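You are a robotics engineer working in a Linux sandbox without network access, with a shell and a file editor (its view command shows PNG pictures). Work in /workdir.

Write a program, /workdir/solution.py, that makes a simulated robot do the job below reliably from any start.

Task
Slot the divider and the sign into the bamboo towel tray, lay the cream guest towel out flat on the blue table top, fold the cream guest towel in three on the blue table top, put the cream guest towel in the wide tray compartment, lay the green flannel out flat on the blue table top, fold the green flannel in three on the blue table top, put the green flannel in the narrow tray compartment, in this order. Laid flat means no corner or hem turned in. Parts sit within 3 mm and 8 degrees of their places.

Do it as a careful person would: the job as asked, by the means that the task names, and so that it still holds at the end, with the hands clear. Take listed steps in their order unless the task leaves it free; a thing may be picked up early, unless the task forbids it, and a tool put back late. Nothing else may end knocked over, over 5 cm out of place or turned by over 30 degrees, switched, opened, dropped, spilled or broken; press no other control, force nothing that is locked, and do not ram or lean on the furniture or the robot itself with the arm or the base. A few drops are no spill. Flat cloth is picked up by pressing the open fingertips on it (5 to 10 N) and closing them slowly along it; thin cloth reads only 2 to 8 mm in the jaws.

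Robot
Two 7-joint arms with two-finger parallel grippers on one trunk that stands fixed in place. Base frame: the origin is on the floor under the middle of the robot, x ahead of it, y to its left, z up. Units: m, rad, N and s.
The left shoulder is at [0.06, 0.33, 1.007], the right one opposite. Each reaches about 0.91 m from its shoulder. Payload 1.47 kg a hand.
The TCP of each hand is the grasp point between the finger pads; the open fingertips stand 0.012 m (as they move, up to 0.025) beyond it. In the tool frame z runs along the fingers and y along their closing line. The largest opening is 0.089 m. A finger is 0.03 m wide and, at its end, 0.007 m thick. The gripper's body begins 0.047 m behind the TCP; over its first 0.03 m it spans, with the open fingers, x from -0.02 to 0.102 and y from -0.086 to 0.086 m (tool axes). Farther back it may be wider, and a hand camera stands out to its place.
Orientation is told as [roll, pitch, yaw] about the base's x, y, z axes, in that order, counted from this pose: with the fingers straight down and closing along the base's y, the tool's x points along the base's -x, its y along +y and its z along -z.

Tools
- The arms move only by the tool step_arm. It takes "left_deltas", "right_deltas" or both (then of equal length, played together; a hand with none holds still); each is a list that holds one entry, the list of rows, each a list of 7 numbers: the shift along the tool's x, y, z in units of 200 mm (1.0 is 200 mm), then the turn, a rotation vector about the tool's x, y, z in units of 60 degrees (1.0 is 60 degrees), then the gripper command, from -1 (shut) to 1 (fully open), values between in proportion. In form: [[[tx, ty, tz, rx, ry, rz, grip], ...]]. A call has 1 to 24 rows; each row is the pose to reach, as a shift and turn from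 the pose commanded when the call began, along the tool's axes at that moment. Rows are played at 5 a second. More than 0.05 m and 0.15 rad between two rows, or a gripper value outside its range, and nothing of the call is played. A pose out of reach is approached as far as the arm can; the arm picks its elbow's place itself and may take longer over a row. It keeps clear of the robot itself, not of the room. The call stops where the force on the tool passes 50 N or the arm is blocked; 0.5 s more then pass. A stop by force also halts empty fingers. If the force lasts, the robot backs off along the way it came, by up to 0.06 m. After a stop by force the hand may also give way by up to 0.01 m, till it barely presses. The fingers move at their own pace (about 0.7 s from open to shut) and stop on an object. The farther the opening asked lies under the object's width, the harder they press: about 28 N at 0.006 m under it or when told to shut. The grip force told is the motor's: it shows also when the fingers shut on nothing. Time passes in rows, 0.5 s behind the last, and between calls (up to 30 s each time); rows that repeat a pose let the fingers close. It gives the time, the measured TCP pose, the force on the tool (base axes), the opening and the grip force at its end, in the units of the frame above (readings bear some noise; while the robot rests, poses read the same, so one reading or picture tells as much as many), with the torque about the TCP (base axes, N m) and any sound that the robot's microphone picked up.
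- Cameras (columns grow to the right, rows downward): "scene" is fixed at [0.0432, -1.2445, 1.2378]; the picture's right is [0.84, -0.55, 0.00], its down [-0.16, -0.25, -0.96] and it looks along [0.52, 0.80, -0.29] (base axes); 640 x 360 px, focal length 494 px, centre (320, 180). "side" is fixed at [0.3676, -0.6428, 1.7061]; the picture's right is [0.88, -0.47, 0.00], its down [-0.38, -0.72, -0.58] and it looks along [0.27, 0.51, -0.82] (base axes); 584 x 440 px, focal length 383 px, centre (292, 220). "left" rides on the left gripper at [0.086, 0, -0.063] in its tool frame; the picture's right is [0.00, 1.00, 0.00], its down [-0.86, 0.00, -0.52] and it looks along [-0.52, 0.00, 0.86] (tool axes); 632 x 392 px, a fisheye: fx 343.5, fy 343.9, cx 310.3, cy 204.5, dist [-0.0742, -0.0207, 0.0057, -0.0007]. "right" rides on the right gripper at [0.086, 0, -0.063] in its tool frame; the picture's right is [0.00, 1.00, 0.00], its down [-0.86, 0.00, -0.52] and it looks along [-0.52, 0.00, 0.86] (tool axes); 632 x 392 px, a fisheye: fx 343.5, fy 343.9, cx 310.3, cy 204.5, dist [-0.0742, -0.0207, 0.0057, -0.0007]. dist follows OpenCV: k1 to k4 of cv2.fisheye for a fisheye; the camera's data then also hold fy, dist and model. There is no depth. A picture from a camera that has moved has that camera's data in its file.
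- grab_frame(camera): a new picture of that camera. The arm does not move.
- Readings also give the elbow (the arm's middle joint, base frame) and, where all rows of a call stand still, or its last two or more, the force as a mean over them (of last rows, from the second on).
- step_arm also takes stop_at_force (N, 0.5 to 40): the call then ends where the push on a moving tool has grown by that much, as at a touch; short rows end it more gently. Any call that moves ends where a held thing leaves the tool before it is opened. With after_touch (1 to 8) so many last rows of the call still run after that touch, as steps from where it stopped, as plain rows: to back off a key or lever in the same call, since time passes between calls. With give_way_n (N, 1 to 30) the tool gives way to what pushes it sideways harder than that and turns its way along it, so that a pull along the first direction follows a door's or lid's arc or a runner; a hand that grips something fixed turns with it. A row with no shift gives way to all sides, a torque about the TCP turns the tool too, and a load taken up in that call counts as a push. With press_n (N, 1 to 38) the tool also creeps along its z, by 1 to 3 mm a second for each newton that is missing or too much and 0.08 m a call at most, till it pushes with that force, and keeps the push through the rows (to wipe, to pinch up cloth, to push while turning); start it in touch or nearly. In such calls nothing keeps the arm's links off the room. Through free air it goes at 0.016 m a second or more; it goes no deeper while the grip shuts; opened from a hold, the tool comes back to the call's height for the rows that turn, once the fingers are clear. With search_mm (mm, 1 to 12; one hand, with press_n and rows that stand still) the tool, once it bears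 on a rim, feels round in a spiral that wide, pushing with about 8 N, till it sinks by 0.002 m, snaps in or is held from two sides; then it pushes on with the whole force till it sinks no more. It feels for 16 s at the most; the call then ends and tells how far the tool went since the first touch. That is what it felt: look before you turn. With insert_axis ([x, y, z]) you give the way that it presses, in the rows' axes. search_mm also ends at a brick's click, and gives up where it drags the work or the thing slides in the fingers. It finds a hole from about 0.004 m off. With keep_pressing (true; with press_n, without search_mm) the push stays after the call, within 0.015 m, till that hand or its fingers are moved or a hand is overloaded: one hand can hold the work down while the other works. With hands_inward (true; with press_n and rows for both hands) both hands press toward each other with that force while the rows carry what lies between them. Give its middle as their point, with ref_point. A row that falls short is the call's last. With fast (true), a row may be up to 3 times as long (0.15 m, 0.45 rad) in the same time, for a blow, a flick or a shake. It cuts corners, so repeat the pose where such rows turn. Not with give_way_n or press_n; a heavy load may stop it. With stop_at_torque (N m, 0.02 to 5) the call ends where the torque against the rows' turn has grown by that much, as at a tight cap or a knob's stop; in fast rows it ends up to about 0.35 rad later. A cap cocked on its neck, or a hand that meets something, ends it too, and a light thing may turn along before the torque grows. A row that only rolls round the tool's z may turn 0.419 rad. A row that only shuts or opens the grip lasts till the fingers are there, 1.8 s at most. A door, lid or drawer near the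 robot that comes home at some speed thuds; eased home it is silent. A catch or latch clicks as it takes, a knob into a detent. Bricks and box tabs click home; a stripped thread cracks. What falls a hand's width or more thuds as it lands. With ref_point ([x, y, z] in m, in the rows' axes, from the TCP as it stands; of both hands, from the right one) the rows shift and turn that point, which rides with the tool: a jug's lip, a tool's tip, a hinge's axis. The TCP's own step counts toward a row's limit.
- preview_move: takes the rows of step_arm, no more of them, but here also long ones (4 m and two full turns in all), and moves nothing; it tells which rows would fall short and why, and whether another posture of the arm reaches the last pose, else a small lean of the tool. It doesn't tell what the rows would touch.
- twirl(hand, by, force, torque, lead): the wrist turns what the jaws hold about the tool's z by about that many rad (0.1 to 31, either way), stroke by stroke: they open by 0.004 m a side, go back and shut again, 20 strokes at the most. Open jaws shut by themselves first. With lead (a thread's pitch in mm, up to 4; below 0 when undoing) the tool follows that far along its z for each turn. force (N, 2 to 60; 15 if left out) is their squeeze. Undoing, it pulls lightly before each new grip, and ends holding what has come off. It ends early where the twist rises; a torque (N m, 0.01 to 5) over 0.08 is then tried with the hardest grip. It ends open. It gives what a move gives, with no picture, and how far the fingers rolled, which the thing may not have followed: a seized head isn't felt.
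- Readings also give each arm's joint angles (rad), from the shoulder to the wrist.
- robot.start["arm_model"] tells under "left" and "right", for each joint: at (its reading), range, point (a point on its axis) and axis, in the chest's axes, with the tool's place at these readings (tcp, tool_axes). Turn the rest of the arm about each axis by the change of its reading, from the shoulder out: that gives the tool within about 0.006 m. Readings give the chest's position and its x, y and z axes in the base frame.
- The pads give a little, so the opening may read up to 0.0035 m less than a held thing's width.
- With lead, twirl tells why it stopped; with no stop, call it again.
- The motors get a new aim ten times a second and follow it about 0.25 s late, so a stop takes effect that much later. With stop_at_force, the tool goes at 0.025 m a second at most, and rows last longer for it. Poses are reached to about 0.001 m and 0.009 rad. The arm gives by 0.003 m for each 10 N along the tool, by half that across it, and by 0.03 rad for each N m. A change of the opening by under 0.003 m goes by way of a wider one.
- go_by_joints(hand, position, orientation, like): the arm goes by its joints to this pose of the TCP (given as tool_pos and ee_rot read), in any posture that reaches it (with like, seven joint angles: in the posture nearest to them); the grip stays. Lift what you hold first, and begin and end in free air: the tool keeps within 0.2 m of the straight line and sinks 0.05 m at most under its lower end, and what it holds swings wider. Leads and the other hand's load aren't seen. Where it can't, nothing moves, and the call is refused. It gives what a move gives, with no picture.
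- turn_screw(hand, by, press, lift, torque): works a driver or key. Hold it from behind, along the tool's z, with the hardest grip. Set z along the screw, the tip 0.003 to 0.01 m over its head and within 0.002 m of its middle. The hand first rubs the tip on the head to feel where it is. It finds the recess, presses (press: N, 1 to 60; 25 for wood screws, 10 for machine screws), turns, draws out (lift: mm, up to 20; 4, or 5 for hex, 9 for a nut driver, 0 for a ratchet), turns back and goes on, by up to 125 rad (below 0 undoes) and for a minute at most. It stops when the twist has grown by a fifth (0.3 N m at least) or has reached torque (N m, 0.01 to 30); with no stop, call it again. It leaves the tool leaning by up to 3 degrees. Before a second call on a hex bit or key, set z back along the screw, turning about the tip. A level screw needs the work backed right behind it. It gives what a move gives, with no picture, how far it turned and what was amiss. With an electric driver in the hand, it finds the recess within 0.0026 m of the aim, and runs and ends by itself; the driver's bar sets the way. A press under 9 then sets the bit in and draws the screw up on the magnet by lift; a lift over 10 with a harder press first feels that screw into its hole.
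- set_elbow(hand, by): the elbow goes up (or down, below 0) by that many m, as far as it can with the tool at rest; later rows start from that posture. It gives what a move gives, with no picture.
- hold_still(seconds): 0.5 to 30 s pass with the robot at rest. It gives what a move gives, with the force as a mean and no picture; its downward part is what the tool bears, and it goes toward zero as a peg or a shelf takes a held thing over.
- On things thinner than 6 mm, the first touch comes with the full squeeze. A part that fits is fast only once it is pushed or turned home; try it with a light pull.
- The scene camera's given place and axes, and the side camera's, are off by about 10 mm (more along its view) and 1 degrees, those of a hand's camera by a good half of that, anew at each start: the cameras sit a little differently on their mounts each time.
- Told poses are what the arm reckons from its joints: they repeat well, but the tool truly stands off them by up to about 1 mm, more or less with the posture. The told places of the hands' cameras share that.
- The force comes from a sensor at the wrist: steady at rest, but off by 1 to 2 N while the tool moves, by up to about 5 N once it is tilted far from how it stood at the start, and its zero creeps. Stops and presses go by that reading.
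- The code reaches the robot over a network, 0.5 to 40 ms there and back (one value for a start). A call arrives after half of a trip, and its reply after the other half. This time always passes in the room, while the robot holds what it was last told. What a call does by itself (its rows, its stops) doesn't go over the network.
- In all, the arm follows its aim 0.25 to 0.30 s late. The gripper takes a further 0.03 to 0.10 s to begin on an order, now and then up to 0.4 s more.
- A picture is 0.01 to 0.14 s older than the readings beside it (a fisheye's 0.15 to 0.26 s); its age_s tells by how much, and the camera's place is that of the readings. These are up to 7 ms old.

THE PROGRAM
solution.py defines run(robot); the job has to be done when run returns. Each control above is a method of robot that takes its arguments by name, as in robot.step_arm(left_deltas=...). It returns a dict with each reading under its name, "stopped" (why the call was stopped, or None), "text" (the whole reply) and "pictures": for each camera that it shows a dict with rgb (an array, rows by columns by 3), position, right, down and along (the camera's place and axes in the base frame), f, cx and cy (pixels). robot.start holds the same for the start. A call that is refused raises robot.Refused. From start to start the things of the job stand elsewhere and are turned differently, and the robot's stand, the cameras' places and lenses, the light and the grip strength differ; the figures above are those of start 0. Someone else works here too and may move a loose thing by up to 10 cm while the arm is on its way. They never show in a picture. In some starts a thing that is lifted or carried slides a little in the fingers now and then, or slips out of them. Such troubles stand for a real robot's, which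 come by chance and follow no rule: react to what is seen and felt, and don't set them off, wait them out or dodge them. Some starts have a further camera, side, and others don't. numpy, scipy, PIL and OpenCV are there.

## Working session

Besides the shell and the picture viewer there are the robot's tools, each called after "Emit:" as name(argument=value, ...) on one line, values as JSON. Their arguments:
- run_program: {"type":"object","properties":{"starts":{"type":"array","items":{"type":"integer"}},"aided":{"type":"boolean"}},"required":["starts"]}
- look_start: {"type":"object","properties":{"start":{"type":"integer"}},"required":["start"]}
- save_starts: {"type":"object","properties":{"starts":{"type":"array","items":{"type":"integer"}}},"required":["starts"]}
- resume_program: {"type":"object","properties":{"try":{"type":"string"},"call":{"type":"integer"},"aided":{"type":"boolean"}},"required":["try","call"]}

Start 0 reads:
time: 0.0
left_tool_pos: [0.5732, 0.3371, 0.9826]
left_ee_rot: [0.0, 0.0, 0.0]
left_wrist_force: [0.0, 0.0, 0.0]
left_ft_torque: [0.0, 0.0, 0.0]
left_opening: 0.0889
left_grasp_force: 0.1
left_joint angles: [1.941, -0.888, -1.47, 1.766, -0.883, 1.525, -2.555]
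left_elbow: [0.19, 0.52, 1.196]
right_tool_pos: [0.3744, -0.1149, 1.0774]
right_ee_rot: [0.0, 0.0, 0.0]
right_wrist_force: [0.0, 0.0, 0.0]
right_ft_torque: [0.0, 0.0, 0.0]
right_opening: 0.0889
right_grasp_force: 0.2
right_joint angles: [0.833, -0.339, -0.192, 2.058, -0.065, 1.417, -2.482]
right_elbow: [0.0349, -0.3731, 1.3001]
chest position: [-0.0001, -0.0002, 1.0071]
chest axes: [[1.0, -0.0002, 0.0], [0.0002, 1.0, 0.0], [0.0, 0.0, 1.0]]
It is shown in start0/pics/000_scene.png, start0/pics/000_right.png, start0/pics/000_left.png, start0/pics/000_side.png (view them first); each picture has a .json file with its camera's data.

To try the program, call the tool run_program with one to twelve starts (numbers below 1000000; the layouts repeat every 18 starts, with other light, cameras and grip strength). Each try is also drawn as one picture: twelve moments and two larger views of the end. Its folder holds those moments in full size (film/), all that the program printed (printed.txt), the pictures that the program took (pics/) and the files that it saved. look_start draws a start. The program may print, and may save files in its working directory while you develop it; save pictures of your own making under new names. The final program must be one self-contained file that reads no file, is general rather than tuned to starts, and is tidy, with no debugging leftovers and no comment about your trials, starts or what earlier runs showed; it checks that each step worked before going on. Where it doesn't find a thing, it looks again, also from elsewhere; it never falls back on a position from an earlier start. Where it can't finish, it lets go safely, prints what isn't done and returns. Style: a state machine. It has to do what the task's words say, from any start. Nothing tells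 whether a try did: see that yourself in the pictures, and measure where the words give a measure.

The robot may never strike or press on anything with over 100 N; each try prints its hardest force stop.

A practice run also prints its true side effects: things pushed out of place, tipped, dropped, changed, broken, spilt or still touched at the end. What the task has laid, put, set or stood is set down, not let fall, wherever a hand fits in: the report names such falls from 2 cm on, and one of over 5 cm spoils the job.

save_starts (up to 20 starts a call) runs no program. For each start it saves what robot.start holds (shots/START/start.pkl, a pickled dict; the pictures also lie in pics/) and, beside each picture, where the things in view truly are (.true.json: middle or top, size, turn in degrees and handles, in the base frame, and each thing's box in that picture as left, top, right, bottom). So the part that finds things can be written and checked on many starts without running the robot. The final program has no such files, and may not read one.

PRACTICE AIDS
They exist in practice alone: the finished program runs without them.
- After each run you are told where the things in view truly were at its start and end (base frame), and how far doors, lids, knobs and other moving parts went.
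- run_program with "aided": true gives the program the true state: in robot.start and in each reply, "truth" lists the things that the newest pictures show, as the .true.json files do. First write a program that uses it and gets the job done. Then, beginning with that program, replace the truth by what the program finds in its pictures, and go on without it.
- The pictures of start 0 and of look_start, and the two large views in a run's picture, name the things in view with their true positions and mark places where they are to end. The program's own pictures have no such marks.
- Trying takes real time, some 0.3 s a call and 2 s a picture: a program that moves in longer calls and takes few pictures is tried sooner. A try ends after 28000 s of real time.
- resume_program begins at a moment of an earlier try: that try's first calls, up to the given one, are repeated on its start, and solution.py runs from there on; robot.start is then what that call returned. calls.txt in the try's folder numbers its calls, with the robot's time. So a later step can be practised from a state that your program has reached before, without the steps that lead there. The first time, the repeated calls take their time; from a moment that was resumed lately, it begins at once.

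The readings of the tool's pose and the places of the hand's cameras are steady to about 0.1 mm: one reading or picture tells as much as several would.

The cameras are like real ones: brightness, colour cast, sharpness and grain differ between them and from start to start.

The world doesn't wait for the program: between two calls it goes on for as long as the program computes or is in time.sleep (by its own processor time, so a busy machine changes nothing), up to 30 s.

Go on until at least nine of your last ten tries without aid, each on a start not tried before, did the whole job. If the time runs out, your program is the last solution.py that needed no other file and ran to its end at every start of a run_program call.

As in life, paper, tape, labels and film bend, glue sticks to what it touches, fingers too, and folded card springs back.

```bash
cd /workdir; ls -laR . | head -50; cat start0/pics/*.json; nproc; free -g; python3 -V; python3 -c "import cv2, scipy, numpy; print(cv2.__version__, scipy.__version__, numpy.__version__)"; pip list 2>/dev/null
```

```text
.:
total 16
drwxr-xr-x  4 agent agent 4096 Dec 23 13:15 .
drwxr-xr-x 22 root  root  4096 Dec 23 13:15 ..
drwxr-xr-x  2 agent agent 4096 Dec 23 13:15 pics
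drwxr-xr-x  3 agent agent 4096 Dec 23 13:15 start0

./pics:
total 8
drwxr-xr-x 2 agent agent 4096 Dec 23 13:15 .
drwxr-xr-x 4 agent agent 4096 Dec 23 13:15 ..

./start0:
total 12
drwxr-xr-x 3 agent agent 4096 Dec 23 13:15 .
drwxr-xr-x 4 agent agent 4096 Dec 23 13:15 ..
drwxr-xr-x 2 agent agent 4096 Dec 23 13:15 pics

./start0/pics:
total 1336
drwxr-xr-x 2 agent agent   4096 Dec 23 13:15 .
drwxr-xr-x 3 agent agent   4096 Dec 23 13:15 ..
-rw-r--r-- 1 agent agent    275 Jan  1  1970 000_left.json
-rw-r--r-- 1 agent agent 282541 Jan  1  1970 000_left.png
-rw-r--r-- 1 agent agent    273 Jan  1  1970 000_right.json
-rw-r--r-- 1 agent agent 340284 Jan  1  1970 000_right.png
-rw-r--r-- 1 agent agent    198 Jan  1  1970 000_scene.json
-rw-r--r-- 1 agent agent 328540 Jan  1  1970 000_scene.png
-rw-r--r-- 1 agent agent    197 Jan  1  1970 000_side.json
-rw-r--r-- 1 agent agent 381455 Jan  1  1970 000_side.png
{"position": [0.4863, 0.3367, 1.0459], "right": [-0.0011, 1.0, -0.0007], "down": [0.8563, 0.0013, 0.5165], "along": [0.5165, -0.0001, -0.8563], "f": 343.5, "cx": 310.3, "cy": 204.5, "fy": 343.9, "dist": [-0.0742, -0.0207, 0.0057, -0.0007], "model": "fisheye", "age_s": 0.177}{"position": [0.2888, -0.1153, 1.1404], "right": [-0.001, 1.0, -0.0009], "down": [0.8566, 0.0013, 0.516], "along": [0.516, -0.0002, -0.8566], "f": 343.5, "cx": 310.3, "cy": 204.5, "fy": 343.9, "dist": [-0.0742, -0.0207, 0.0057, -0.0007], "model": "fisheye", "age_s": 0.231}{"position": [0.0432, -1.2445, 1.2378], "right": [0.8371, -0.5471, 0.0], "down": [-0.1608, -0.246, -0.9558], "along": [0.5229, 0.8001, -0.2939], "f": 494.5, "cx": 320.0, "cy": 180.0, "age_s": 0.108}{"position": [0.3676, -0.6428, 1.7061], "right": [0.8841, -0.4672, 0.0], "down": [-0.3809, -0.7208, -0.579], "along": [0.2705, 0.512, -0.8153],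 "f": 383.2, "cx": 292.0, "cy": 220.0, "age_s": 0.111}2
               total        used        free      shared  buff/cache   available
Mem:               3           0           3           0           0           3
Swap:              0           0           0
Python 3.13.15
4.12.0 1.16.1 2.3.5
```

View /workdir/start0/pics/000_scene.png

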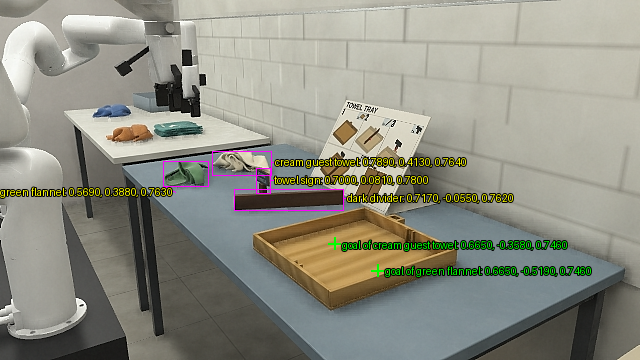

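View /workdir/start0/pics/000_side.png

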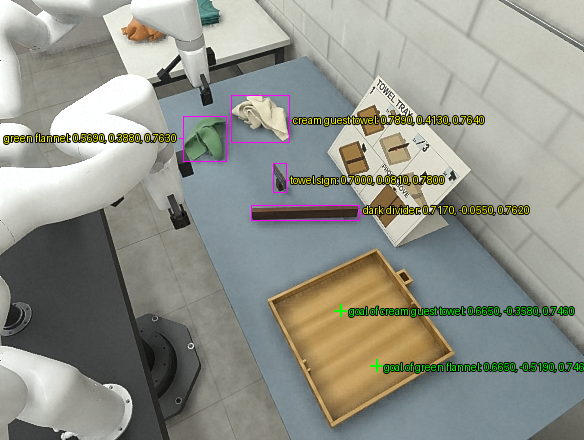

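View /workdir/start0/pics/000_left.png

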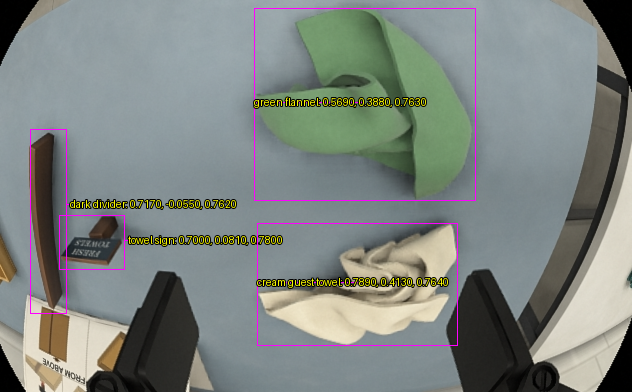

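View /workdir/start0/pics/000_right.png

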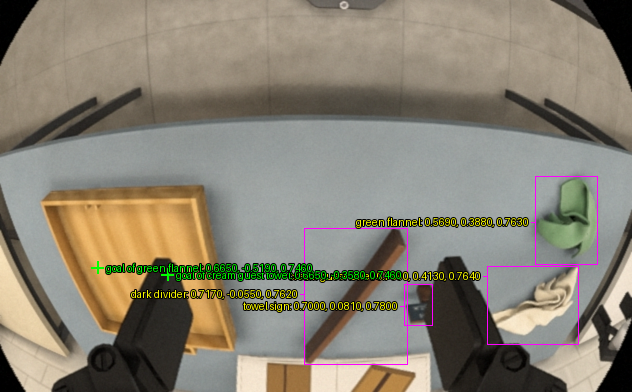

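Emit:
save_starts(starts=[0,1,2,3,4,5,6,7,8,9,10,11,12,13,14,15,16,17])

```text
shots/0: start.pkl, pics/000_scene.true.json, pics/000_right.true.json, pics/000_left.true.json, pics/000_side.true.json
shots/1: start.pkl, pics/000_scene.true.json, pics/000_right.true.json, pics/000_left.true.json, pics/000_side.true.json
shots/2: start.pkl, pics/000_scene.true.json, pics/000_right.true.json, pics/000_left.true.json, pics/000_side.true.json
shots/3: start.pkl, pics/000_scene.true.json, pics/000_right.true.json, pics/000_left.true.json, pics/000_side.true.json
shots/4: start.pkl, pics/000_scene.true.json, pics/000_right.true.json, pics/000_left.true.json, pics/000_side.true.json
shots/5: start.pkl, pics/000_scene.true.json, pics/000_right.true.json, pics/000_left.true.json, pics/000_side.true.json
shots/6: start.pkl, pics/000_scene.true.json, pics/000_right.true.json, pics/000_left.true.json, pics/000_side.true.json
shots/7: start.pkl, pics/000_scene.true.json, pics/000_right.true.json, pics/000_left.true.json, pics/000_side.true.json
shots/8: start.pkl, pics/000_scene.true.json, pics/000_right.true.json, pics/000_left.true.json, pics/000_side.true.json
shots/9: start.pkl, pics/000_scene.true.json, pics/000_right.true.json, pics/000_left.true.json, pics/000_side.true.json
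shots/10: start.pkl, pics/000_scene.true.json, pics/000_right.true.json, pics/000_left.true.json, pics/000_side.true.json
shots/11: start.pkl, pics/000_scene.true.json, pics/000_right.true.json, pics/000_left.true.json, pics/000_side.true.json
shots/12: start.pkl, pics/000_scene.true.json, pics/000_right.true.json, pics/000_left.true.json, pics/000_side.true.json
shots/13: start.pkl, pics/000_scene.true.json, pics/000_right.true.json, pics/000_left.true.json, pics/000_side.true.json
shots/14: start.pkl, pics/000_scene.true.json, pics/000_right.true.json, pics/000_left.true.json, pics/000_side.true.json
shots/15: start.pkl, pics/000_scene.true.json, pics/000_right.true.json, pics/000_left.true.json, pics/000_side.true.json
shots/16: start.pkl, pics/000_scene.true.json, pics/000_right.true.json, pics/000_left.true.json, pics/000_side.true.json
shots/17: start.pkl, pics/000_scene.true.json, pics/000_right.true.json, pics/000_left.true.json, pics/000_side.true.json
```

```bash
cd /workdir; ls -R shots/0 shots/1; for f in shots/0/pics/*.true.json; do echo $f; cat $f; echo; done; python3 -c "
import pickle
d=pickle.load(open('shots/0/start.pkl','rb'))
for k,v in d.items():
    if k=='pictures':
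        for c,p in v.items(): print(c,{a:(b.shape if hasattr(b,'shape') and b.size>10 else b) for a,b in p.items()})
    else: print(k,repr(v))
"
```

```text
shots/0:
pics
start.pkl

shots/0/pics:
000_left.json
000_left.png
000_left.true.json
000_right.json
000_right.png
000_right.true.json
000_scene.json
000_scene.png
000_scene.true.json
000_side.json
000_side.png
000_side.true.json

shots/1:
pics
start.pkl

shots/1/pics:
000_left.json
000_left.png
000_left.true.json
000_right.json
000_right.png
000_right.true.json
000_scene.json
000_scene.png
000_scene.true.json
000_side.json
000_side.png
000_side.true.json
shots/0/pics/000_left.true.json
{"time_s": 0.0, "things": [{"name": "dark divider", "centre": [0.717, -0.055, 0.762], "size": [0.014, 0.319, 0.044], "yaw": 65.0, "tilt": 0, "foot_top_z": [0.74, 0.784], "box": [30, 129, 66, 313]}, {"name": "towel sign", "centre": [0.7, 0.081, 0.78], "size": [0.08, 0.016, 0.08], "yaw": -89.0, "tilt": 0, "foot_top_z": [0.74, 0.82], "box": [59, 215, 124, 269]}, {"name": "cream guest towel", "centre": [0.789, 0.413, 0.764], "corners": [[0.829, 0.274, 0.748], [0.857, 0.497, 0.752], [0.694, 0.487, 0.751], [0.803, 0.268, 0.743]], "top_z": 0.803, "own_corners": [[0.762, 0.489, 0.743], [0.729, 0.391, 0.743], [0.803, 0.268, 0.743], [0.764, 0.491, 0.793]], "lies_open": 0.22, "box": [257, 223, 457, 345]}, {"name": "blue table top", "top": [0.77, -0.05, 0.74], "size": [1.48, 0.7], "yaw": -90.0}, {"name": "wide tray compartment", "top": [0.665, -0.358, 0.746], "size": [0.173, 0.32], "yaw": -90.0}, {"name": "green flannel", "centre": [0.569, 0.388, 0.763], "corners": [[0.654, 0.449, 0.754], [0.575, 0.48, 0.765], [0.482, 0.344, 0.744], [0.569, 0.288, 0.749]], "top_z": 0.811, "own_corners": [[0.605, 0.372, 0.743], [0.556, 0.286, 0.749], [0.491, 0.319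, 0.748], [0.657, 0.437, 0.755]], "lies_open": 0.3, "box": [254, 8, 475, 200]}, {"name": "narrow tray compartment", "top": [0.665, -0.519, 0.746], "size": [0.121, 0.32], "yaw": -90.0}]}
shots/0/pics/000_right.true.json
{"time_s": 0.0, "things": [{"name": "dark divider", "centre": [0.717, -0.055, 0.762], "size": [0.014, 0.319, 0.044], "yaw": 65.0, "tilt": 0, "foot_top_z": [0.74, 0.784], "box": [304, 228, 407, 364]}, {"name": "towel sign", "centre": [0.7, 0.081, 0.78], "size": [0.08, 0.016, 0.08], "yaw": -89.0, "tilt": 0, "foot_top_z": [0.74, 0.82], "box": [404, 284, 432, 325]}, {"name": "cream guest towel", "centre": [0.789, 0.413, 0.764], "corners": [[0.829, 0.274, 0.748], [0.857, 0.497, 0.752], [0.694, 0.487, 0.751], [0.803, 0.268, 0.743]], "top_z": 0.803, "own_corners": [[0.762, 0.489, 0.743], [0.729, 0.391, 0.743], [0.803, 0.268, 0.743], [0.764, 0.491, 0.793]], "lies_open": 0.22, "box": [487, 266, 578, 344]}, {"name": "blue table top", "top": [0.77, -0.05, 0.74], "size": [1.48, 0.7], "yaw": -90.0}, {"name": "wide tray compartment", "top": [0.665, -0.358, 0.746], "size": [0.173, 0.32], "yaw": -90.0}, {"name": "green flannel", "centre": [0.569, 0.388, 0.763], "corners": [[0.654, 0.449, 0.754], [0.575, 0.48, 0.765], [0.482, 0.344, 0.744], [0.569, 0.288, 0.749]], "top_z": 0.811, "own_corners": [[0.605, 0.372, 0.743], [0.556, 0.286, 0.749], [0.491, 0.319, 0.748], [0.657, 0.437, 0.755]], "lies_open": 0.3, "box": [535, 176, 597, 264]}, {"name": "narrow tray compartment", "top": [0.665, -0.519, 0.746], "size": [0.121, 0.32], "yaw": -90.0}]}
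shots/0/pics/000_scene.true.json
{"time_s": 0.0, "things": [{"name": "dark divider", "centre": [0.717, -0.055, 0.762], "size": [0.014, 0.319, 0.044], "yaw": 65.0, "tilt": 0, "foot_top_z": [0.74, 0.784], "box": [234, 189, 343, 210]}, {"name": "towel sign", "centre": [0.7, 0.081, 0.78], "size": [0.08, 0.016, 0.08], "yaw": -89.0, "tilt": 0, "foot_top_z": [0.74, 0.82], "box": [256, 168, 270, 193]}, {"name": "cream guest towel", "centre": [0.789, 0.413, 0.764], "corners": [[0.829, 0.274, 0.748], [0.857, 0.497, 0.752], [0.694, 0.487, 0.751], [0.803, 0.268, 0.743]], "top_z": 0.803, "own_corners": [[0.762, 0.489, 0.743], [0.729, 0.391, 0.743], [0.803, 0.268, 0.743], [0.764, 0.491, 0.793]], "lies_open": 0.22, "box": [212, 151, 271, 175]}, {"name": "blue table top", "top": [0.77, -0.05, 0.74], "size": [1.48, 0.7], "yaw": -90.0}, {"name": "wide tray compartment", "top": [0.665, -0.358, 0.746], "size": [0.173, 0.32], "yaw": -90.0}, {"name": "green flannel", "centre": [0.569, 0.388, 0.763], "corners": [[0.654, 0.449, 0.754], [0.575, 0.48, 0.765], [0.482, 0.344, 0.744], [0.569, 0.288, 0.749]], "top_z": 0.811, "own_corners": [[0.605, 0.372, 0.743], [0.556, 0.286, 0.749], [0.491, 0.319, 0.748], [0.657, 0.437, 0.755]], "lies_open": 0.3, "box": [163, 161, 208, 186]}, {"name": "narrow tray compartment", "top": [0.665, -0.519, 0.746], "size": [0.121, 0.32], "yaw": -90.0}]}
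shots/0/pics/000_side.true.json
{"time_s": 0.0, "things": [{"name": "dark divider", "centre": [0.717, -0.055, 0.762], "size": [0.014, 0.319, 0.044], "yaw": 65.0, "tilt": 0, "foot_top_z": [0.74, 0.784], "box": [251, 205, 359, 220]}, {"name": "towel sign", "centre": [0.7, 0.081, 0.78], "size": [0.08, 0.016, 0.08], "yaw": -89.0, "tilt": 0, "foot_top_z": [0.74, 0.82], "box": [273, 163, 286, 192]}, {"name": "cream guest towel", "centre": [0.789, 0.413, 0.764], "corners": [[0.829, 0.274, 0.748], [0.857, 0.497, 0.752], [0.694, 0.487, 0.751], [0.803, 0.268, 0.743]], "top_z": 0.803, "own_corners": [[0.762, 0.489, 0.743], [0.729, 0.391, 0.743], [0.803, 0.268, 0.743], [0.764, 0.491, 0.793]], "lies_open": 0.22, "box": [231, 95, 289, 142]}, {"name": "blue table top", "top": [0.77, -0.05, 0.74], "size": [1.48, 0.7], "yaw": -90.0}, {"name": "wide tray compartment", "top": [0.665, -0.358, 0.746], "size": [0.173, 0.32], "yaw": -90.0}, {"name": "green flannel", "centre": [0.569, 0.388, 0.763], "corners": [[0.654, 0.449, 0.754], [0.575, 0.48, 0.765], [0.482, 0.344, 0.744], [0.569, 0.288, 0.749]], "top_z": 0.811, "own_corners": [[0.605, 0.372, 0.743], [0.556, 0.286, 0.749], [0.491, 0.319, 0.748], [0.657, 0.437, 0.755]], "lies_open": 0.3, "box": [183, 116, 226, 161]}, {"name": "narrow tray compartment", "top": [0.665, -0.519, 0.746], "size": [0.121, 0.32], "yaw": -90.0}]}
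stopped None
text 'time: 0.0\nleft_tool_pos: [0.5732, 0.3371, 0.9826]\nleft_ee_rot: [0.0, 0.0, 0.0]\nleft_wrist_force: [0.0, 0.0, 0.0]\nleft_ft_torque: [0.0, 0.0, 0.0]\nleft_opening: 0.0889\nleft_grasp_force: 0.1\nleft_joint angles: [1.941, -0.888, -1.47, 1.766, -0.883, 1.525, -2.555]\nleft_elbow: [0.19, 0.52, 1.196]\nright_tool_pos: [0.3744, -0.1149, 1.0774]\nright_ee_rot: [0.0, 0.0, 0.0]\nright_wrist_force: [0.0, 0.0, 0.0]\nright_ft_torque: [0.0, 0.0, 0.0]\nright_opening: 0.0889\nright_grasp_force: 0.2\nright_joint angles: [0.833, -0.339, -0.192, 2.058, -0.065, 1.417, -2.482]\nright_elbow: [0.0349, -0.3731, 1.3001]\nchest position: [-0.0001, -0.0002, 1.0071]\nchest axes: [[1.0, -0.0002, 0.0], [0.0002, 1.0, 0.0], [0.0, 0.0, 1.0]]'
time 0.0
left_tool_pos [0.5732, 0.3371, 0.9826]
left_ee_rot [0.0, 0.0, 0.0]
left_wrist_force [0.0, 0.0, 0.0]
left_ft_torque [0.0, 0.0, 0.0]
left_opening 0.0889
left_grasp_force 0.1
left_joint angles [1.941, -0.888, -1.47, 1.766, -0.883, 1.525, -2.555]
left_elbow [0.19, 0.52, 1.196]
right_tool_pos [0.3744, -0.1149, 1.0774]
right_ee_rot [0.0, 0.0, 0.0]
right_wrist_force [0.0, 0.0, 0.0]
right_ft_torque [0.0, 0.0, 0.0]
right_opening 0.0889
right_grasp_force 0.2
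right_joint angles [0.833, -0.339, -0.192, 2.058, -0.065, 1.417, -2.482]
right_elbow [0.0349, -0.3731, 1.3001]
chest position [-0.0001, -0.0002, 1.0071]
chest axes [[1.0, -0.0002, 0.0], [0.0002, 1.0, 0.0], [0.0, 0.0, 1.0]]
scene {'position': array([ 0.0432, -1.2445,  1.2378]), 'right': array([ 0.8371, -0.5471,  0.    ]), 'down': array([-0.1608, -0.246 , -0.9558]), 'along': array([ 0.5229,  0.8001, -0.2939]), 'f': 494.5, 'cx': 320.0, 'cy': 180.0, 'age_s': 0.108, 'rgb': (360, 640, 3)}
right {'position': array([ 0.2888, -0.1153,  1.1404]), 'right': array([-1.e-03,  1.e+00, -9.e-04]), 'down': array([0.8566, 0.0013, 0.516 ]), 'along': array([ 5.160e-01, -2.000e-04, -8.566e-01]), 'f': 343.5, 'cx': 310.3, 'cy': 204.5, 'fy': 343.9, 'dist': array([-0.0742, -0.0207,  0.0057, -0.0007]), 'model': 'fisheye', 'age_s': 0.231, 'rgb': (392, 632, 3)}
left {'position': array([0.4863, 0.3367, 1.0459]), 'right': array([-1.1e-03,  1.0e+00, -7.0e-04]), 'down': array([0.8563, 0.0013, 0.5165]), 'along': array([ 5.165e-01, -1.000e-04, -8.563e-01]), 'f': 343.5, 'cx': 310.3, 'cy': 204.5, 'fy': 343.9, 'dist': array([-0.0742, -0.0207,  0.0057, -0.0007]), 'model': 'fisheye', 'age_s': 0.177, 'rgb': (392, 632, 3)}
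side {'position': array([ 0.3676, -0.6428,  1.7061]), 'right': array([ 0.8841, -0.4672,  0.    ]), 'down': array([-0.3809, -0.7208, -0.579 ]), 'along': array([ 0.2705,  0.512 , -0.8153]), 'f': 383.2, 'cx': 292.0, 'cy': 220.0, 'age_s': 0.111, 'rgb': (440, 584, 3)}
arm_model {'left': {'at': [1.94098, -0.88767, -1.46887, 1.76697, -0.88314, 1.52542, -2.55464], 'range': [[-3.05433, 3.05433], [-2.02458, 2.05949], [-3.05433, 3.05433], [-0.05236, 3.15905], [-3.05433, 3.05433], [-1.65806, 3.10669], [-3.05433, 3.05433]], 'point': [[0.06, 0.33, 0.0], [0.06, 0.33, 0.0], [0.1422, 0.5419, 0.185], [0.1897, 0.5198, 0.1891], [0.5097, 0.3791, 0.2226], [0.5097, 0.3791, 0.2226], [0.573, 0.3372, 0.1256]], 'axis': [[0.0, 0.0, -1.0], [0.9323, -0.3617, 0.0], [-0.2805, -0.723, -0.6313], [0.322, 0.5487, -0.7715], [-0.8322, 0.5527, 0.0457], [0.5533, 0.833, 0.0006], [-0.0001, -0.0007, 1.0]], 'slides': [False, False, False, False, False, False, False], 'tcp': [0.573, 0.3373, -0.0242], 'tool_axes': [[-1.0, -0.0007, -0.0001], [-0.0007, 1.0, 0.0007], [0.0001, 0.0007, -1.0]]}, 'right': {'at': [0.8327, -0.33842, -0.19251, 2.05809, -0.0637, 1.41668, -2.48151], 'range': [[-3.05433, 3.05433], [-2.02458, 2.05949], [-3.05433, 3.05433], [-0.05236, 3.15905], [-3.05433, 3.05433], [-1.65806, 3.10669], [-3.05433, 3.05433]], 'point': [[0.06, -0.33, 0.0], [0.06, -0.33, 0.0], [-0.0055, -0.402, 0.2764], [0.0347, -0.3728, 0.2935], [0.3143, -0.1617, 0.3172], [0.3143, -0.1617, 0.3172], [0.3743, -0.115, 0.2202]], 'axis': [[0.0, 0.0, 1.0], [-0.7397, 0.6729, 0.0], [-0.2234, -0.2456, 0.9433], [-0.6046, 0.794, 0.0635], [0.7801, 0.6064, -0.1538], [-0.6136, 0.7896, 0.0006], [-0.0006, 0.0003, -1.0]], 'slides': [False, False, False, False, False, False, False], 'tcp': [0.3742, -0.115, 0.0704], 'tool_axes': [[-1.0, -0.0005, 0.0006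], [-0.0005, 1.0, 0.0003], [-0.0006, 0.0003, -1.0]]}}
```

```bash
cd /workdir; python3 -c "
import pickle,json,glob
import numpy as np
for s in range(18):
    d=pickle.load(open(f'shots/{s}/start.pkl','rb'))
    T={}
    for f in glob.glob(f'shots/{s}/pics/*.true.json'):
        for t in json.load(open(f))['things']: T[t['name']]=t
    print('---',s,d['left_tool_pos'],d['left_ee_rot'],d['right_tool_pos'],d['right_ee_rot'],d['chest position'],list(d['pictures']), d['pictures']['scene']['position'], d['pictures']['side']['position'])
    for n,t in sorted(T.items()):
        print('   ',n,{k:v for k,v in t.items() if k not in('name','box','corners','own_corners')})
"
python3 -c "
import cv2,numpy as np
for cam in ['side','scene']:
  for k in range(2):
    ims=[cv2.resize(cv2.imread(f'/workdir/shots/{s}/pics/000_{cam}.png'),(584,440) if cam=='side' else (640,360)) for s in range(9*k,9*k+9)]
    cv2.imwrite(f'/workdir/pics/m_{cam}{k}.png',np.vstack([np.hstack(ims[i*3:i*3+3]) for i in range(3)]))
"
```

```text
--- 0 [0.5732, 0.3371, 0.9826] [0.0, 0.0, 0.0] [0.3744, -0.1149, 1.0774] [0.0, 0.0, 0.0] [-0.0001, -0.0002, 1.0071] ['scene', 'right', 'left', 'side'] [ 0.0432 -1.2445  1.2378] [ 0.3676 -0.6428  1.7061]
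    blue table top {'top': [0.77, -0.05, 0.74], 'size': [1.48, 0.7], 'yaw': -90.0}
    cream guest towel {'centre': [0.789, 0.413, 0.764], 'top_z': 0.803, 'lies_open': 0.22}
    dark divider {'centre': [0.717, -0.055, 0.762], 'size': [0.014, 0.319, 0.044], 'yaw': 65.0, 'tilt': 0, 'foot_top_z': [0.74, 0.784]}
    green flannel {'centre': [0.569, 0.388, 0.763], 'top_z': 0.811, 'lies_open': 0.3}
    narrow tray compartment {'top': [0.665, -0.519, 0.746], 'size': [0.121, 0.32], 'yaw': -90.0}
    towel sign {'centre': [0.7, 0.081, 0.78], 'size': [0.08, 0.016, 0.08], 'yaw': -89.0, 'tilt': 0, 'foot_top_z': [0.74, 0.82]}
    wide tray compartment {'top': [0.665, -0.358, 0.746], 'size': [0.173, 0.32], 'yaw': -90.0}
--- 1 [0.4094, 0.5253, 1.0933] [0.0, 0.002, -0.002] [0.407, -0.2726, 1.0933] [0.0, 0.0, 0.0] [0.0002, 0.0001, 1.0071] ['scene', 'right', 'left', 'side'] [ 0.0539 -1.1232  1.0899] [0.1716 0.4004 1.8436]
    blue table top {'top': [0.67, -0.25, 0.74], 'size': [1.48, 0.7], 'yaw': -90.0}
    cream guest towel {'centre': [0.665, 0.152, 0.763], 'top_z': 0.802, 'lies_open': 0.23}
    dark divider {'centre': [0.572, -0.202, 0.762], 'size': [0.014, 0.319, 0.044], 'yaw': -54.0, 'tilt': 0, 'foot_top_z': [0.74, 0.784]}
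    green flannel {'centre': [0.447, 0.072, 0.761], 'top_z': 0.794, 'lies_open': 0.3}
    narrow tray compartment {'top': [0.565, -0.719, 0.746], 'size': [0.121, 0.32], 'yaw': -90.0}
    towel sign {'centre': [0.768, -0.022, 0.78], 'size': [0.08, 0.016, 0.08], 'yaw': -113.0, 'tilt': 0, 'foot_top_z': [0.74, 0.82]}
    wide tray compartment {'top': [0.565, -0.558, 0.746], 'size': [0.173, 0.32], 'yaw': -90.0}
--- 2 [0.4627, 0.0184, 1.0532] [0.0, 0.002, 0.002] [0.431, -0.3976, 1.0929] [0.0, 0.0, 0.0] [0.0, 0.0001, 1.007] ['scene', 'right', 'left', 'side'] [ 0.1321 -1.1595  1.175 ] [ 0.1865 -1.0747  1.961 ]
    blue table top {'top': [0.72, -0.3, 0.74], 'size': [1.48, 0.7], 'yaw': -90.0}
    cream guest towel {'centre': [0.738, 0.156, 0.765], 'top_z': 0.806, 'lies_open': 0.22}
    dark divider {'centre': [0.622, -0.264, 0.762], 'size': [0.014, 0.319, 0.044], 'yaw': -95.0, 'tilt': 0, 'foot_top_z': [0.74, 0.784]}
    green flannel {'centre': [0.527, 0.107, 0.761], 'top_z': 0.799, 'lies_open': 0.3}
    narrow tray compartment {'top': [0.615, -0.769, 0.746], 'size': [0.121, 0.32], 'yaw': -90.0}
    towel sign {'centre': [0.704, -0.109, 0.78], 'size': [0.08, 0.016, 0.08], 'yaw': -114.0, 'tilt': 0, 'foot_top_z': [0.74, 0.82]}
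    wide tray compartment {'top': [0.615, -0.608, 0.746], 'size': [0.173, 0.32], 'yaw': -90.0}
--- 3 [0.4377, 0.4681, 1.0092] [0.0, 0.0, -0.002] [0.5064, 0.0335, 1.0312] [0.002, 0.0, 0.0] [0.0001, 0.0002, 1.007] ['scene', 'right', 'left', 'side'] [ 0.3108 -0.7898  1.2137] [0.2297 0.6177 1.7446]
    bamboo towel tray {'centre': [0.579, -0.225, 0.76], 'size': [0.324, 0.364, 0.04], 'yaw': -90.0, 'tilt': 0, 'foot_top_z': [0.74, 0.78]}
    blue table top {'top': [0.67, 0.15, 0.74], 'size': [1.48, 0.7], 'yaw': -90.0}
    cream guest towel {'centre': [0.676, 0.612, 0.765], 'top_z': 0.802, 'lies_open': 0.23}
    dark divider {'centre': [0.661, 0.114, 0.762], 'size': [0.014, 0.319, 0.044], 'yaw': -123.0, 'tilt': 0, 'foot_top_z': [0.74, 0.784]}
    green flannel {'centre': [0.455, 0.505, 0.762], 'top_z': 0.812, 'lies_open': 0.3}
    narrow tray compartment {'top': [0.565, -0.319, 0.746], 'size': [0.121, 0.32], 'yaw': -90.0}
    towel sign {'centre': [0.711, 0.328, 0.78], 'size': [0.08, 0.016, 0.08], 'yaw': -129.0, 'tilt': 0, 'foot_top_z': [0.74, 0.82]}
    wide tray compartment {'top': [0.565, -0.158, 0.746], 'size': [0.173, 0.32], 'yaw': -90.0}
--- 4 [0.3987, 0.2349, 1.0929] [0.0, 0.0, 0.0] [0.4576, -0.0712, 1.0431] [0.0, 0.0, 0.0] [0.0001, -0.0002, 1.007] ['scene', 'right', 'left', 'side'] [-0.0063  0.7246  1.2416] [ 0.2919 -0.8151  1.4412]
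    blue table top {'top': [0.72, 0.0, 0.74], 'size': [1.48, 0.7], 'yaw': -90.0}
    cream guest towel {'centre': [0.758, 0.444, 0.764], 'top_z': 0.803, 'lies_open': 0.23}
    dark divider {'centre': [0.664, 0.041, 0.762], 'size': [0.014, 0.319, 0.044], 'yaw': -34.0, 'tilt': 0, 'foot_top_z': [0.74, 0.784]}
    green flannel {'centre': [0.528, 0.38, 0.762], 'top_z': 0.818, 'lies_open': 0.28}
    narrow tray compartment {'top': [0.615, -0.469, 0.746], 'size': [0.121, 0.32], 'yaw': -90.0}
    towel sign {'centre': [0.774, 0.266, 0.78], 'size': [0.08, 0.016, 0.08], 'yaw': -98.0, 'tilt': 0, 'foot_top_z': [0.74, 0.82]}
    wide tray compartment {'top': [0.615, -0.308, 0.746], 'size': [0.173, 0.32], 'yaw': -90.0}
--- 5 [0.4258, 0.1812, 1.0018] [-0.002, 0.002, 0.0] [0.4179, -0.1992, 1.0647] [0.0, -0.002, -0.002] [0.0, -0.0001, 1.007] ['scene', 'right', 'left', 'side'] [-0.0384 -0.7964  1.2709] [0.3046 0.4263 1.7197]
    blue table top {'top': [0.72, -0.1, 0.74], 'size': [1.48, 0.7], 'yaw': -90.0}
    cream guest towel {'centre': [0.715, 0.302, 0.763], 'top_z': 0.802, 'lies_open': 0.23}
    dark divider {'centre': [0.642, -0.082, 0.762], 'size': [0.014, 0.319, 0.044], 'yaw': 113.0, 'tilt': 0, 'foot_top_z': [0.74, 0.784]}
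    green flannel {'centre': [0.517, 0.293, 0.761], 'top_z': 0.804, 'lies_open': 0.3}
    narrow tray compartment {'top': [0.615, -0.569, 0.746], 'size': [0.121, 0.32], 'yaw': -90.0}
    towel sign {'centre': [0.76, 0.096, 0.78], 'size': [0.08, 0.016, 0.08], 'yaw': -70.0, 'tilt': 0, 'foot_top_z': [0.74, 0.82]}
    wide tray compartment {'top': [0.615, -0.408, 0.746], 'size': [0.173, 0.32], 'yaw': -90.0}
--- 6 [0.4606, -0.0434, 0.9907] [0.0, 0.0, -0.002] [0.3813, -0.5192, 1.0928] [0.0, 0.0, 0.0] [-0.0001, -0.0, 1.007] ['scene', 'right', 'left', 'side'] [-0.172  -1.1313  1.0874] [-0.3552 -1.6863  1.7485]
    bamboo towel tray {'centre': [0.479, -0.725, 0.76], 'size': [0.324, 0.364, 0.04], 'yaw': -90.0, 'tilt': 0, 'foot_top_z': [0.74, 0.78]}
    blue table top {'top': [0.57, -0.35, 0.74], 'size': [1.48, 0.7], 'yaw': -90.0}
    cream guest towel {'centre': [0.571, 0.1, 0.763], 'top_z': 0.8, 'lies_open': 0.23}
    dark divider {'centre': [0.493, -0.42, 0.762], 'size': [0.014, 0.319, 0.044], 'yaw': -51.0, 'tilt': 0, 'foot_top_z': [0.74, 0.784]}
    green flannel {'centre': [0.384, -0.011, 0.761], 'top_z': 0.803, 'lies_open': 0.29}
    narrow tray compartment {'top': [0.465, -0.819, 0.746], 'size': [0.121, 0.32], 'yaw': -90.0}
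    towel sign {'centre': [0.571, -0.18, 0.78], 'size': [0.08, 0.016, 0.08], 'yaw': -72.0, 'tilt': 0, 'foot_top_z': [0.74, 0.82]}
    wide tray compartment {'top': [0.465, -0.658, 0.746], 'size': [0.173, 0.32], 'yaw': -90.0}
--- 7 [0.4482, 0.1153, 0.9851] [0.001, 0.0, 0.002] [0.422, -0.1915, 1.0796] [0.0, 0.0, -0.002] [-0.0001, 0.0001, 1.0071] ['scene', 'right', 'left', 'side'] [-0.1033 -1.3577  1.2135] [ 0.1866 -0.8877  1.5613]
    blue table top {'top': [0.57, -0.15, 0.74], 'size': [1.48, 0.7], 'yaw': -90.0}
    cream guest towel {'centre': [0.591, 0.301, 0.764], 'top_z': 0.8, 'lies_open': 0.23}
    dark divider {'centre': [0.531, -0.156, 0.762], 'size': [0.014, 0.319, 0.044], 'yaw': 56.0, 'tilt': 0, 'foot_top_z': [0.74, 0.784]}
    green flannel {'centre': [0.364, 0.265, 0.761], 'top_z': 0.813, 'lies_open': 0.29}
    narrow tray compartment {'top': [0.465, -0.619, 0.746], 'size': [0.121, 0.32], 'yaw': -90.0}
    towel sign {'centre': [0.55, 0.047, 0.78], 'size': [0.08, 0.016, 0.08], 'yaw': -78.0, 'tilt': 0, 'foot_top_z': [0.74, 0.82]}
    wide tray compartment {'top': [0.465, -0.458, 0.746], 'size': [0.173, 0.32], 'yaw': -90.0}
--- 8 [0.4467, 0.1217, 1.0366] [0.0, 0.0, 0.0] [0.4586, -0.3327, 1.065] [0.0, 0.0, 0.0] [-0.0001, 0.0001, 1.007] ['scene', 'right', 'left', 'side'] [-0.0522 -0.9164  1.1916] [ 0.4455 -1.001   1.5229]
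    bamboo towel tray {'centre': [0.629, -0.575, 0.76], 'size': [0.324, 0.364, 0.04], 'yaw': -90.0, 'tilt': 0, 'foot_top_z': [0.74, 0.78]}
    blue table top {'top': [0.72, -0.2, 0.74], 'size': [1.48, 0.7], 'yaw': -90.0}
    cream guest towel {'centre': [0.755, 0.245, 0.763], 'top_z': 0.799, 'lies_open': 0.23}
    dark divider {'centre': [0.734, -0.227, 0.762], 'size': [0.014, 0.319, 0.044], 'yaw': 144.0, 'tilt': 0, 'foot_top_z': [0.74, 0.784]}
    green flannel {'centre': [0.526, 0.2, 0.762], 'top_z': 0.815, 'lies_open': 0.32}
    narrow tray compartment {'top': [0.615, -0.669, 0.746], 'size': [0.121, 0.32], 'yaw': -90.0}
    towel sign {'centre': [0.8, 0.011, 0.78], 'size': [0.08, 0.016, 0.08], 'yaw': -72.0, 'tilt': 0, 'foot_top_z': [0.74, 0.82]}
    wide tray compartment {'top': [0.615, -0.508, 0.746], 'size': [0.173, 0.32], 'yaw': -90.0}
--- 9 [0.4107, 0.2127, 1.0381] [0.002, -0.002, -0.002] [0.4352, -0.1569, 0.9991] [0.0, 0.0, 0.0] [0.0, -0.0001, 1.0071] ['scene', 'right', 'left', 'side'] [ 0.1901 -0.9937  1.1823] [-0.0207  0.9016  1.5849]
    bamboo towel tray {'centre': [0.629, -0.475, 0.76], 'size': [0.324, 0.364, 0.04], 'yaw': -90.0, 'tilt': 0, 'foot_top_z': [0.74, 0.78]}
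    blue table top {'top': [0.72, -0.1, 0.74], 'size': [1.48, 0.7], 'yaw': -90.0}
    cream guest towel {'centre': [0.77, 0.352, 0.763], 'top_z': 0.801, 'lies_open': 0.23}
    dark divider {'centre': [0.6, -0.108, 0.762], 'size': [0.014, 0.319, 0.044], 'yaw': -104.0, 'tilt': 0, 'foot_top_z': [0.74, 0.784]}
    green flannel {'centre': [0.53, 0.282, 0.763], 'top_z': 0.817, 'lies_open': 0.29}
    narrow tray compartment {'top': [0.615, -0.569, 0.746], 'size': [0.121, 0.32], 'yaw': -90.0}
    towel sign {'centre': [0.647, 0.072, 0.78], 'size': [0.08, 0.016, 0.08], 'yaw': -100.0, 'tilt': 0, 'foot_top_z': [0.74, 0.82]}
    wide tray compartment {'top': [0.615, -0.408, 0.746], 'size': [0.173, 0.32], 'yaw': -90.0}
--- 10 [0.3869, 0.2535, 1.0898] [-0.002, -0.002, -0.002] [0.3856, -0.0688, 1.0717] [0.0, 0.0, -0.002] [0.0, -0.0, 1.0069] ['scene', 'right', 'left', 'side'] [ 0.1095 -0.8759  1.1211] [0.1384 0.699  1.9943]
    blue table top {'top': [0.72, 0.0, 0.74], 'size': [1.48, 0.7], 'yaw': -90.0}
    cream guest towel {'centre': [0.745, 0.445, 0.764], 'top_z': 0.802, 'lies_open': 0.22}
    dark divider {'centre': [0.767, 0.015, 0.762], 'size': [0.014, 0.319, 0.044], 'yaw': 172.0, 'tilt': 0, 'foot_top_z': [0.74, 0.784]}
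    green flannel {'centre': [0.53, 0.342, 0.763], 'top_z': 0.818, 'lies_open': 0.28}
    narrow tray compartment {'top': [0.615, -0.469, 0.746], 'size': [0.121, 0.32], 'yaw': -90.0}
    towel sign {'centre': [0.66, 0.18, 0.78], 'size': [0.08, 0.016, 0.08], 'yaw': -103.0, 'tilt': 0, 'foot_top_z': [0.74, 0.82]}
    wide tray compartment {'top': [0.615, -0.308, 0.746], 'size': [0.173, 0.32], 'yaw': -90.0}
--- 11 [0.4199, 0.3294, 1.0171] [-0.001, 0.0, 0.0] [0.3785, -0.1004, 1.0635] [0.0, 0.0, 0.0] [-0.0, -0.0001, 1.0071] ['scene', 'right', 'left', 'side'] [-0.033   1.213   1.1663] [ 0.0426 -0.7636  1.4042]
    bamboo towel tray {'centre': [0.529, -0.375, 0.76], 'size': [0.324, 0.364, 0.04], 'yaw': -90.0, 'tilt': 0, 'foot_top_z': [0.74, 0.78]}
    blue table top {'top': [0.62, 0.0, 0.74], 'size': [1.48, 0.7], 'yaw': -90.0}
    cream guest towel {'centre': [0.615, 0.402, 0.763], 'top_z': 0.802, 'lies_open': 0.23}
    dark divider {'centre': [0.552, -0.02, 0.762], 'size': [0.014, 0.319, 0.044], 'yaw': 20.0, 'tilt': 0, 'foot_top_z': [0.74, 0.784]}
    green flannel {'centre': [0.407, 0.434, 0.763], 'top_z': 0.819, 'lies_open': 0.3}
    narrow tray compartment {'top': [0.515, -0.469, 0.746], 'size': [0.121, 0.32], 'yaw': -90.0}
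    towel sign {'centre': [0.574, 0.202, 0.78], 'size': [0.08, 0.016, 0.08], 'yaw': -59.0, 'tilt': 0, 'foot_top_z': [0.74, 0.82]}
    wide tray compartment {'top': [0.515, -0.308, 0.746], 'size': [0.173, 0.32], 'yaw': -90.0}
--- 12 [0.3725, 0.1211, 1.0834] [0.0, 0.0, -0.001] [0.3753, -0.2709, 1.0931] [0.0, -0.002, -0.003] [-0.0001, 0.0001, 1.0071] ['scene', 'right', 'left', 'side'] [-0.1677 -1.2434  1.4133] [ 0.7751 -0.9757  2.0233]
    blue table top {'top': [0.67, -0.2, 0.74], 'size': [1.48, 0.7], 'yaw': -90.0}
    cream guest towel {'centre': [0.665, 0.202, 0.763], 'top_z': 0.802, 'lies_open': 0.23}
    dark divider {'centre': [0.613, -0.244, 0.762], 'size': [0.014, 0.319, 0.044], 'yaw': -145.0, 'tilt': 0, 'foot_top_z': [0.74, 0.784]}
    green flannel {'centre': [0.487, 0.152, 0.763], 'top_z': 0.812, 'lies_open': 0.28}
    narrow tray compartment {'top': [0.565, -0.669, 0.746], 'size': [0.121, 0.32], 'yaw': -90.0}
    towel sign {'centre': [0.69, 0.005, 0.78], 'size': [0.08, 0.016, 0.08], 'yaw': -105.0, 'tilt': 0, 'foot_top_z': [0.74, 0.82]}
    wide tray compartment {'top': [0.565, -0.508, 0.746], 'size': [0.173, 0.32], 'yaw': -90.0}
--- 13 [0.4608, 0.2922, 1.0089] [0.0, 0.0, 0.0] [0.4379, -0.15, 1.0406] [0.0, 0.0, -0.002] [0.0002, -0.0001, 1.0069] ['scene', 'right', 'left', 'side'] [0.262  0.9141 1.1606] [ 0.2096 -0.72    2.0165]
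    bamboo towel tray {'centre': [0.629, -0.375, 0.76], 'size': [0.324, 0.364, 0.04], 'yaw': -90.0, 'tilt': 0, 'foot_top_z': [0.74, 0.78]}
    blue table top {'top': [0.72, 0.0, 0.74], 'size': [1.48, 0.7], 'yaw': -90.0}
    cream guest towel {'centre': [0.734, 0.464, 0.762], 'top_z': 0.8, 'lies_open': 0.24}
    dark divider {'centre': [0.659, -0.044, 0.762], 'size': [0.014, 0.319, 0.044], 'yaw': -152.0, 'tilt': 0, 'foot_top_z': [0.74, 0.784]}
    green flannel {'centre': [0.511, 0.313, 0.762], 'top_z': 0.819, 'lies_open': 0.26}
    narrow tray compartment {'top': [0.615, -0.469, 0.746], 'size': [0.121, 0.32], 'yaw': -90.0}
    towel sign {'centre': [0.699, 0.207, 0.78], 'size': [0.08, 0.016, 0.08], 'yaw': -65.0, 'tilt': 0, 'foot_top_z': [0.74, 0.82]}
    wide tray compartment {'top': [0.615, -0.308, 0.746], 'size': [0.173, 0.32], 'yaw': -90.0}
--- 14 [0.371, 0.2765, 1.0931] [0.0, 0.0, 0.0] [0.447, -0.1195, 0.9973] [0.0, 0.0, 0.0] [-0.0002, 0.0001, 1.0072] ['scene', 'right', 'left', 'side'] [0.3306 0.9003 1.2895] [ 0.2188 -0.4863  1.7373]
    bamboo towel tray {'centre': [0.629, -0.375, 0.76], 'size': [0.324, 0.364, 0.04], 'yaw': -90.0, 'tilt': 0, 'foot_top_z': [0.74, 0.78]}
    blue table top {'top': [0.72, 0.0, 0.74], 'size': [1.48, 0.7], 'yaw': -90.0}
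    cream guest towel {'centre': [0.715, 0.402, 0.763], 'top_z': 0.802, 'lies_open': 0.23}
    dark divider {'centre': [0.668, -0.01, 0.762], 'size': [0.014, 0.319, 0.044], 'yaw': 169.0, 'tilt': 0, 'foot_top_z': [0.74, 0.784]}
    green flannel {'centre': [0.462, 0.371, 0.761], 'top_z': 0.801, 'lies_open': 0.3}
    narrow tray compartment {'top': [0.615, -0.469, 0.746], 'size': [0.121, 0.32], 'yaw': -90.0}
    towel sign {'centre': [0.749, 0.261, 0.78], 'size': [0.08, 0.016, 0.08], 'yaw': -119.0, 'tilt': 0, 'foot_top_z': [0.74, 0.82]}
    wide tray compartment {'top': [0.615, -0.308, 0.746], 'size': [0.173, 0.32], 'yaw': -90.0}
--- 15 [0.448, 0.117, 1.0178] [0.0, 0.0, 0.0] [0.5307, -0.3043, 0.993] [0.0, -0.002, -0.002] [0.0002, -0.0, 1.0071] ['scene', 'right', 'left', 'side'] [ 0.2292 -1.1053  1.3214] [-0.893   2.1055  1.9095]
    bamboo towel tray {'centre': [0.479, -0.575, 0.76], 'size': [0.324, 0.364, 0.04], 'yaw': -90.0, 'tilt': 0, 'foot_top_z': [0.74, 0.78]}
    blue table top {'top': [0.57, -0.2, 0.74], 'size': [1.48, 0.7], 'yaw': -90.0}
    cream guest towel {'centre': [0.576, 0.246, 0.764], 'top_z': 0.801, 'lies_open': 0.23}
    dark divider {'centre': [0.62, -0.193, 0.762], 'size': [0.014, 0.319, 0.044], 'yaw': -160.0, 'tilt': 0, 'foot_top_z': [0.74, 0.784]}
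    green flannel {'centre': [0.383, 0.206, 0.763], 'top_z': 0.818, 'lies_open': 0.29}
    narrow tray compartment {'top': [0.465, -0.669, 0.746], 'size': [0.121, 0.32], 'yaw': -90.0}
    towel sign {'centre': [0.519, -0.09, 0.78], 'size': [0.08, 0.016, 0.08], 'yaw': -92.0, 'tilt': 0, 'foot_top_z': [0.74, 0.82]}
    towel tray leaflet {'centre': [0.803, -0.211, 0.873], 'size': [0.42, 0.193, 0.265], 'yaw': -93.0, 'tilt': 0, 'foot_top_z': [0.74, 1.005]}
    wide tray compartment {'top': [0.465, -0.508, 0.746], 'size': [0.173, 0.32], 'yaw': -90.0}
--- 16 [0.4505, 0.3514, 1.0751] [0.0, 0.0, 0.0] [0.4918, -0.1045, 1.0182] [-0.002, 0.0, 0.0] [-0.0001, -0.0001, 1.0071] ['scene', 'right', 'left', 'side'] [-0.07   -1.1421  1.2394] [ 0.278  -1.0156  1.7731]
    bamboo towel tray {'centre': [0.629, -0.375, 0.76], 'size': [0.324, 0.364, 0.04], 'yaw': -90.0, 'tilt': 0, 'foot_top_z': [0.74, 0.78]}
    blue table top {'top': [0.72, 0.0, 0.74], 'size': [1.48, 0.7], 'yaw': -90.0}
    cream guest towel {'centre': [0.763, 0.469, 0.764], 'top_z': 0.801, 'lies_open': 0.22}
    dark divider {'centre': [0.664, -0.011, 0.762], 'size': [0.014, 0.319, 0.044], 'yaw': -142.0, 'tilt': 0, 'foot_top_z': [0.74, 0.784]}
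    green flannel {'centre': [0.541, 0.327, 0.762], 'top_z': 0.819, 'lies_open': 0.28}
    narrow tray compartment {'top': [0.615, -0.469, 0.746], 'size': [0.121, 0.32], 'yaw': -90.0}
    towel sign {'centre': [0.772, 0.196, 0.78], 'size': [0.08, 0.016, 0.08], 'yaw': -107.0, 'tilt': 0, 'foot_top_z': [0.74, 0.82]}
    wide tray compartment {'top': [0.615, -0.308, 0.746], 'size': [0.173, 0.32], 'yaw': -90.0}
--- 17 [0.4506, 0.1067, 1.0458] [-0.002, -0.002, 0.002] [0.4111, -0.2121, 1.0587] [0.002, -0.002, 0.0] [-0.0001, 0.0001, 1.007] ['scene', 'right', 'left', 'side'] [-0.0969 -0.9859  1.145 ] [-0.2164 -1.5783  1.7567]
    blue table top {'top': [0.62, -0.2, 0.74], 'size': [1.48, 0.7], 'yaw': -90.0}
    cream guest towel {'centre': [0.61, 0.264, 0.765], 'top_z': 0.805, 'lies_open': 0.23}
    dark divider {'centre': [0.564, -0.117, 0.762], 'size': [0.014, 0.319, 0.044], 'yaw': -125.0, 'tilt': 0, 'foot_top_z': [0.74, 0.784]}
    green flannel {'centre': [0.369, 0.168, 0.76], 'top_z': 0.793, 'lies_open': 0.3}
    narrow tray compartment {'top': [0.515, -0.669, 0.746], 'size': [0.121, 0.32], 'yaw': -90.0}
    towel sign {'centre': [0.683, 0.053, 0.78], 'size': [0.08, 0.016, 0.08], 'yaw': -113.0, 'tilt': 0, 'foot_top_z': [0.74, 0.82]}
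    wide tray compartment {'top': [0.515, -0.508, 0.746], 'size': [0.173, 0.32], 'yaw': -90.0}
```

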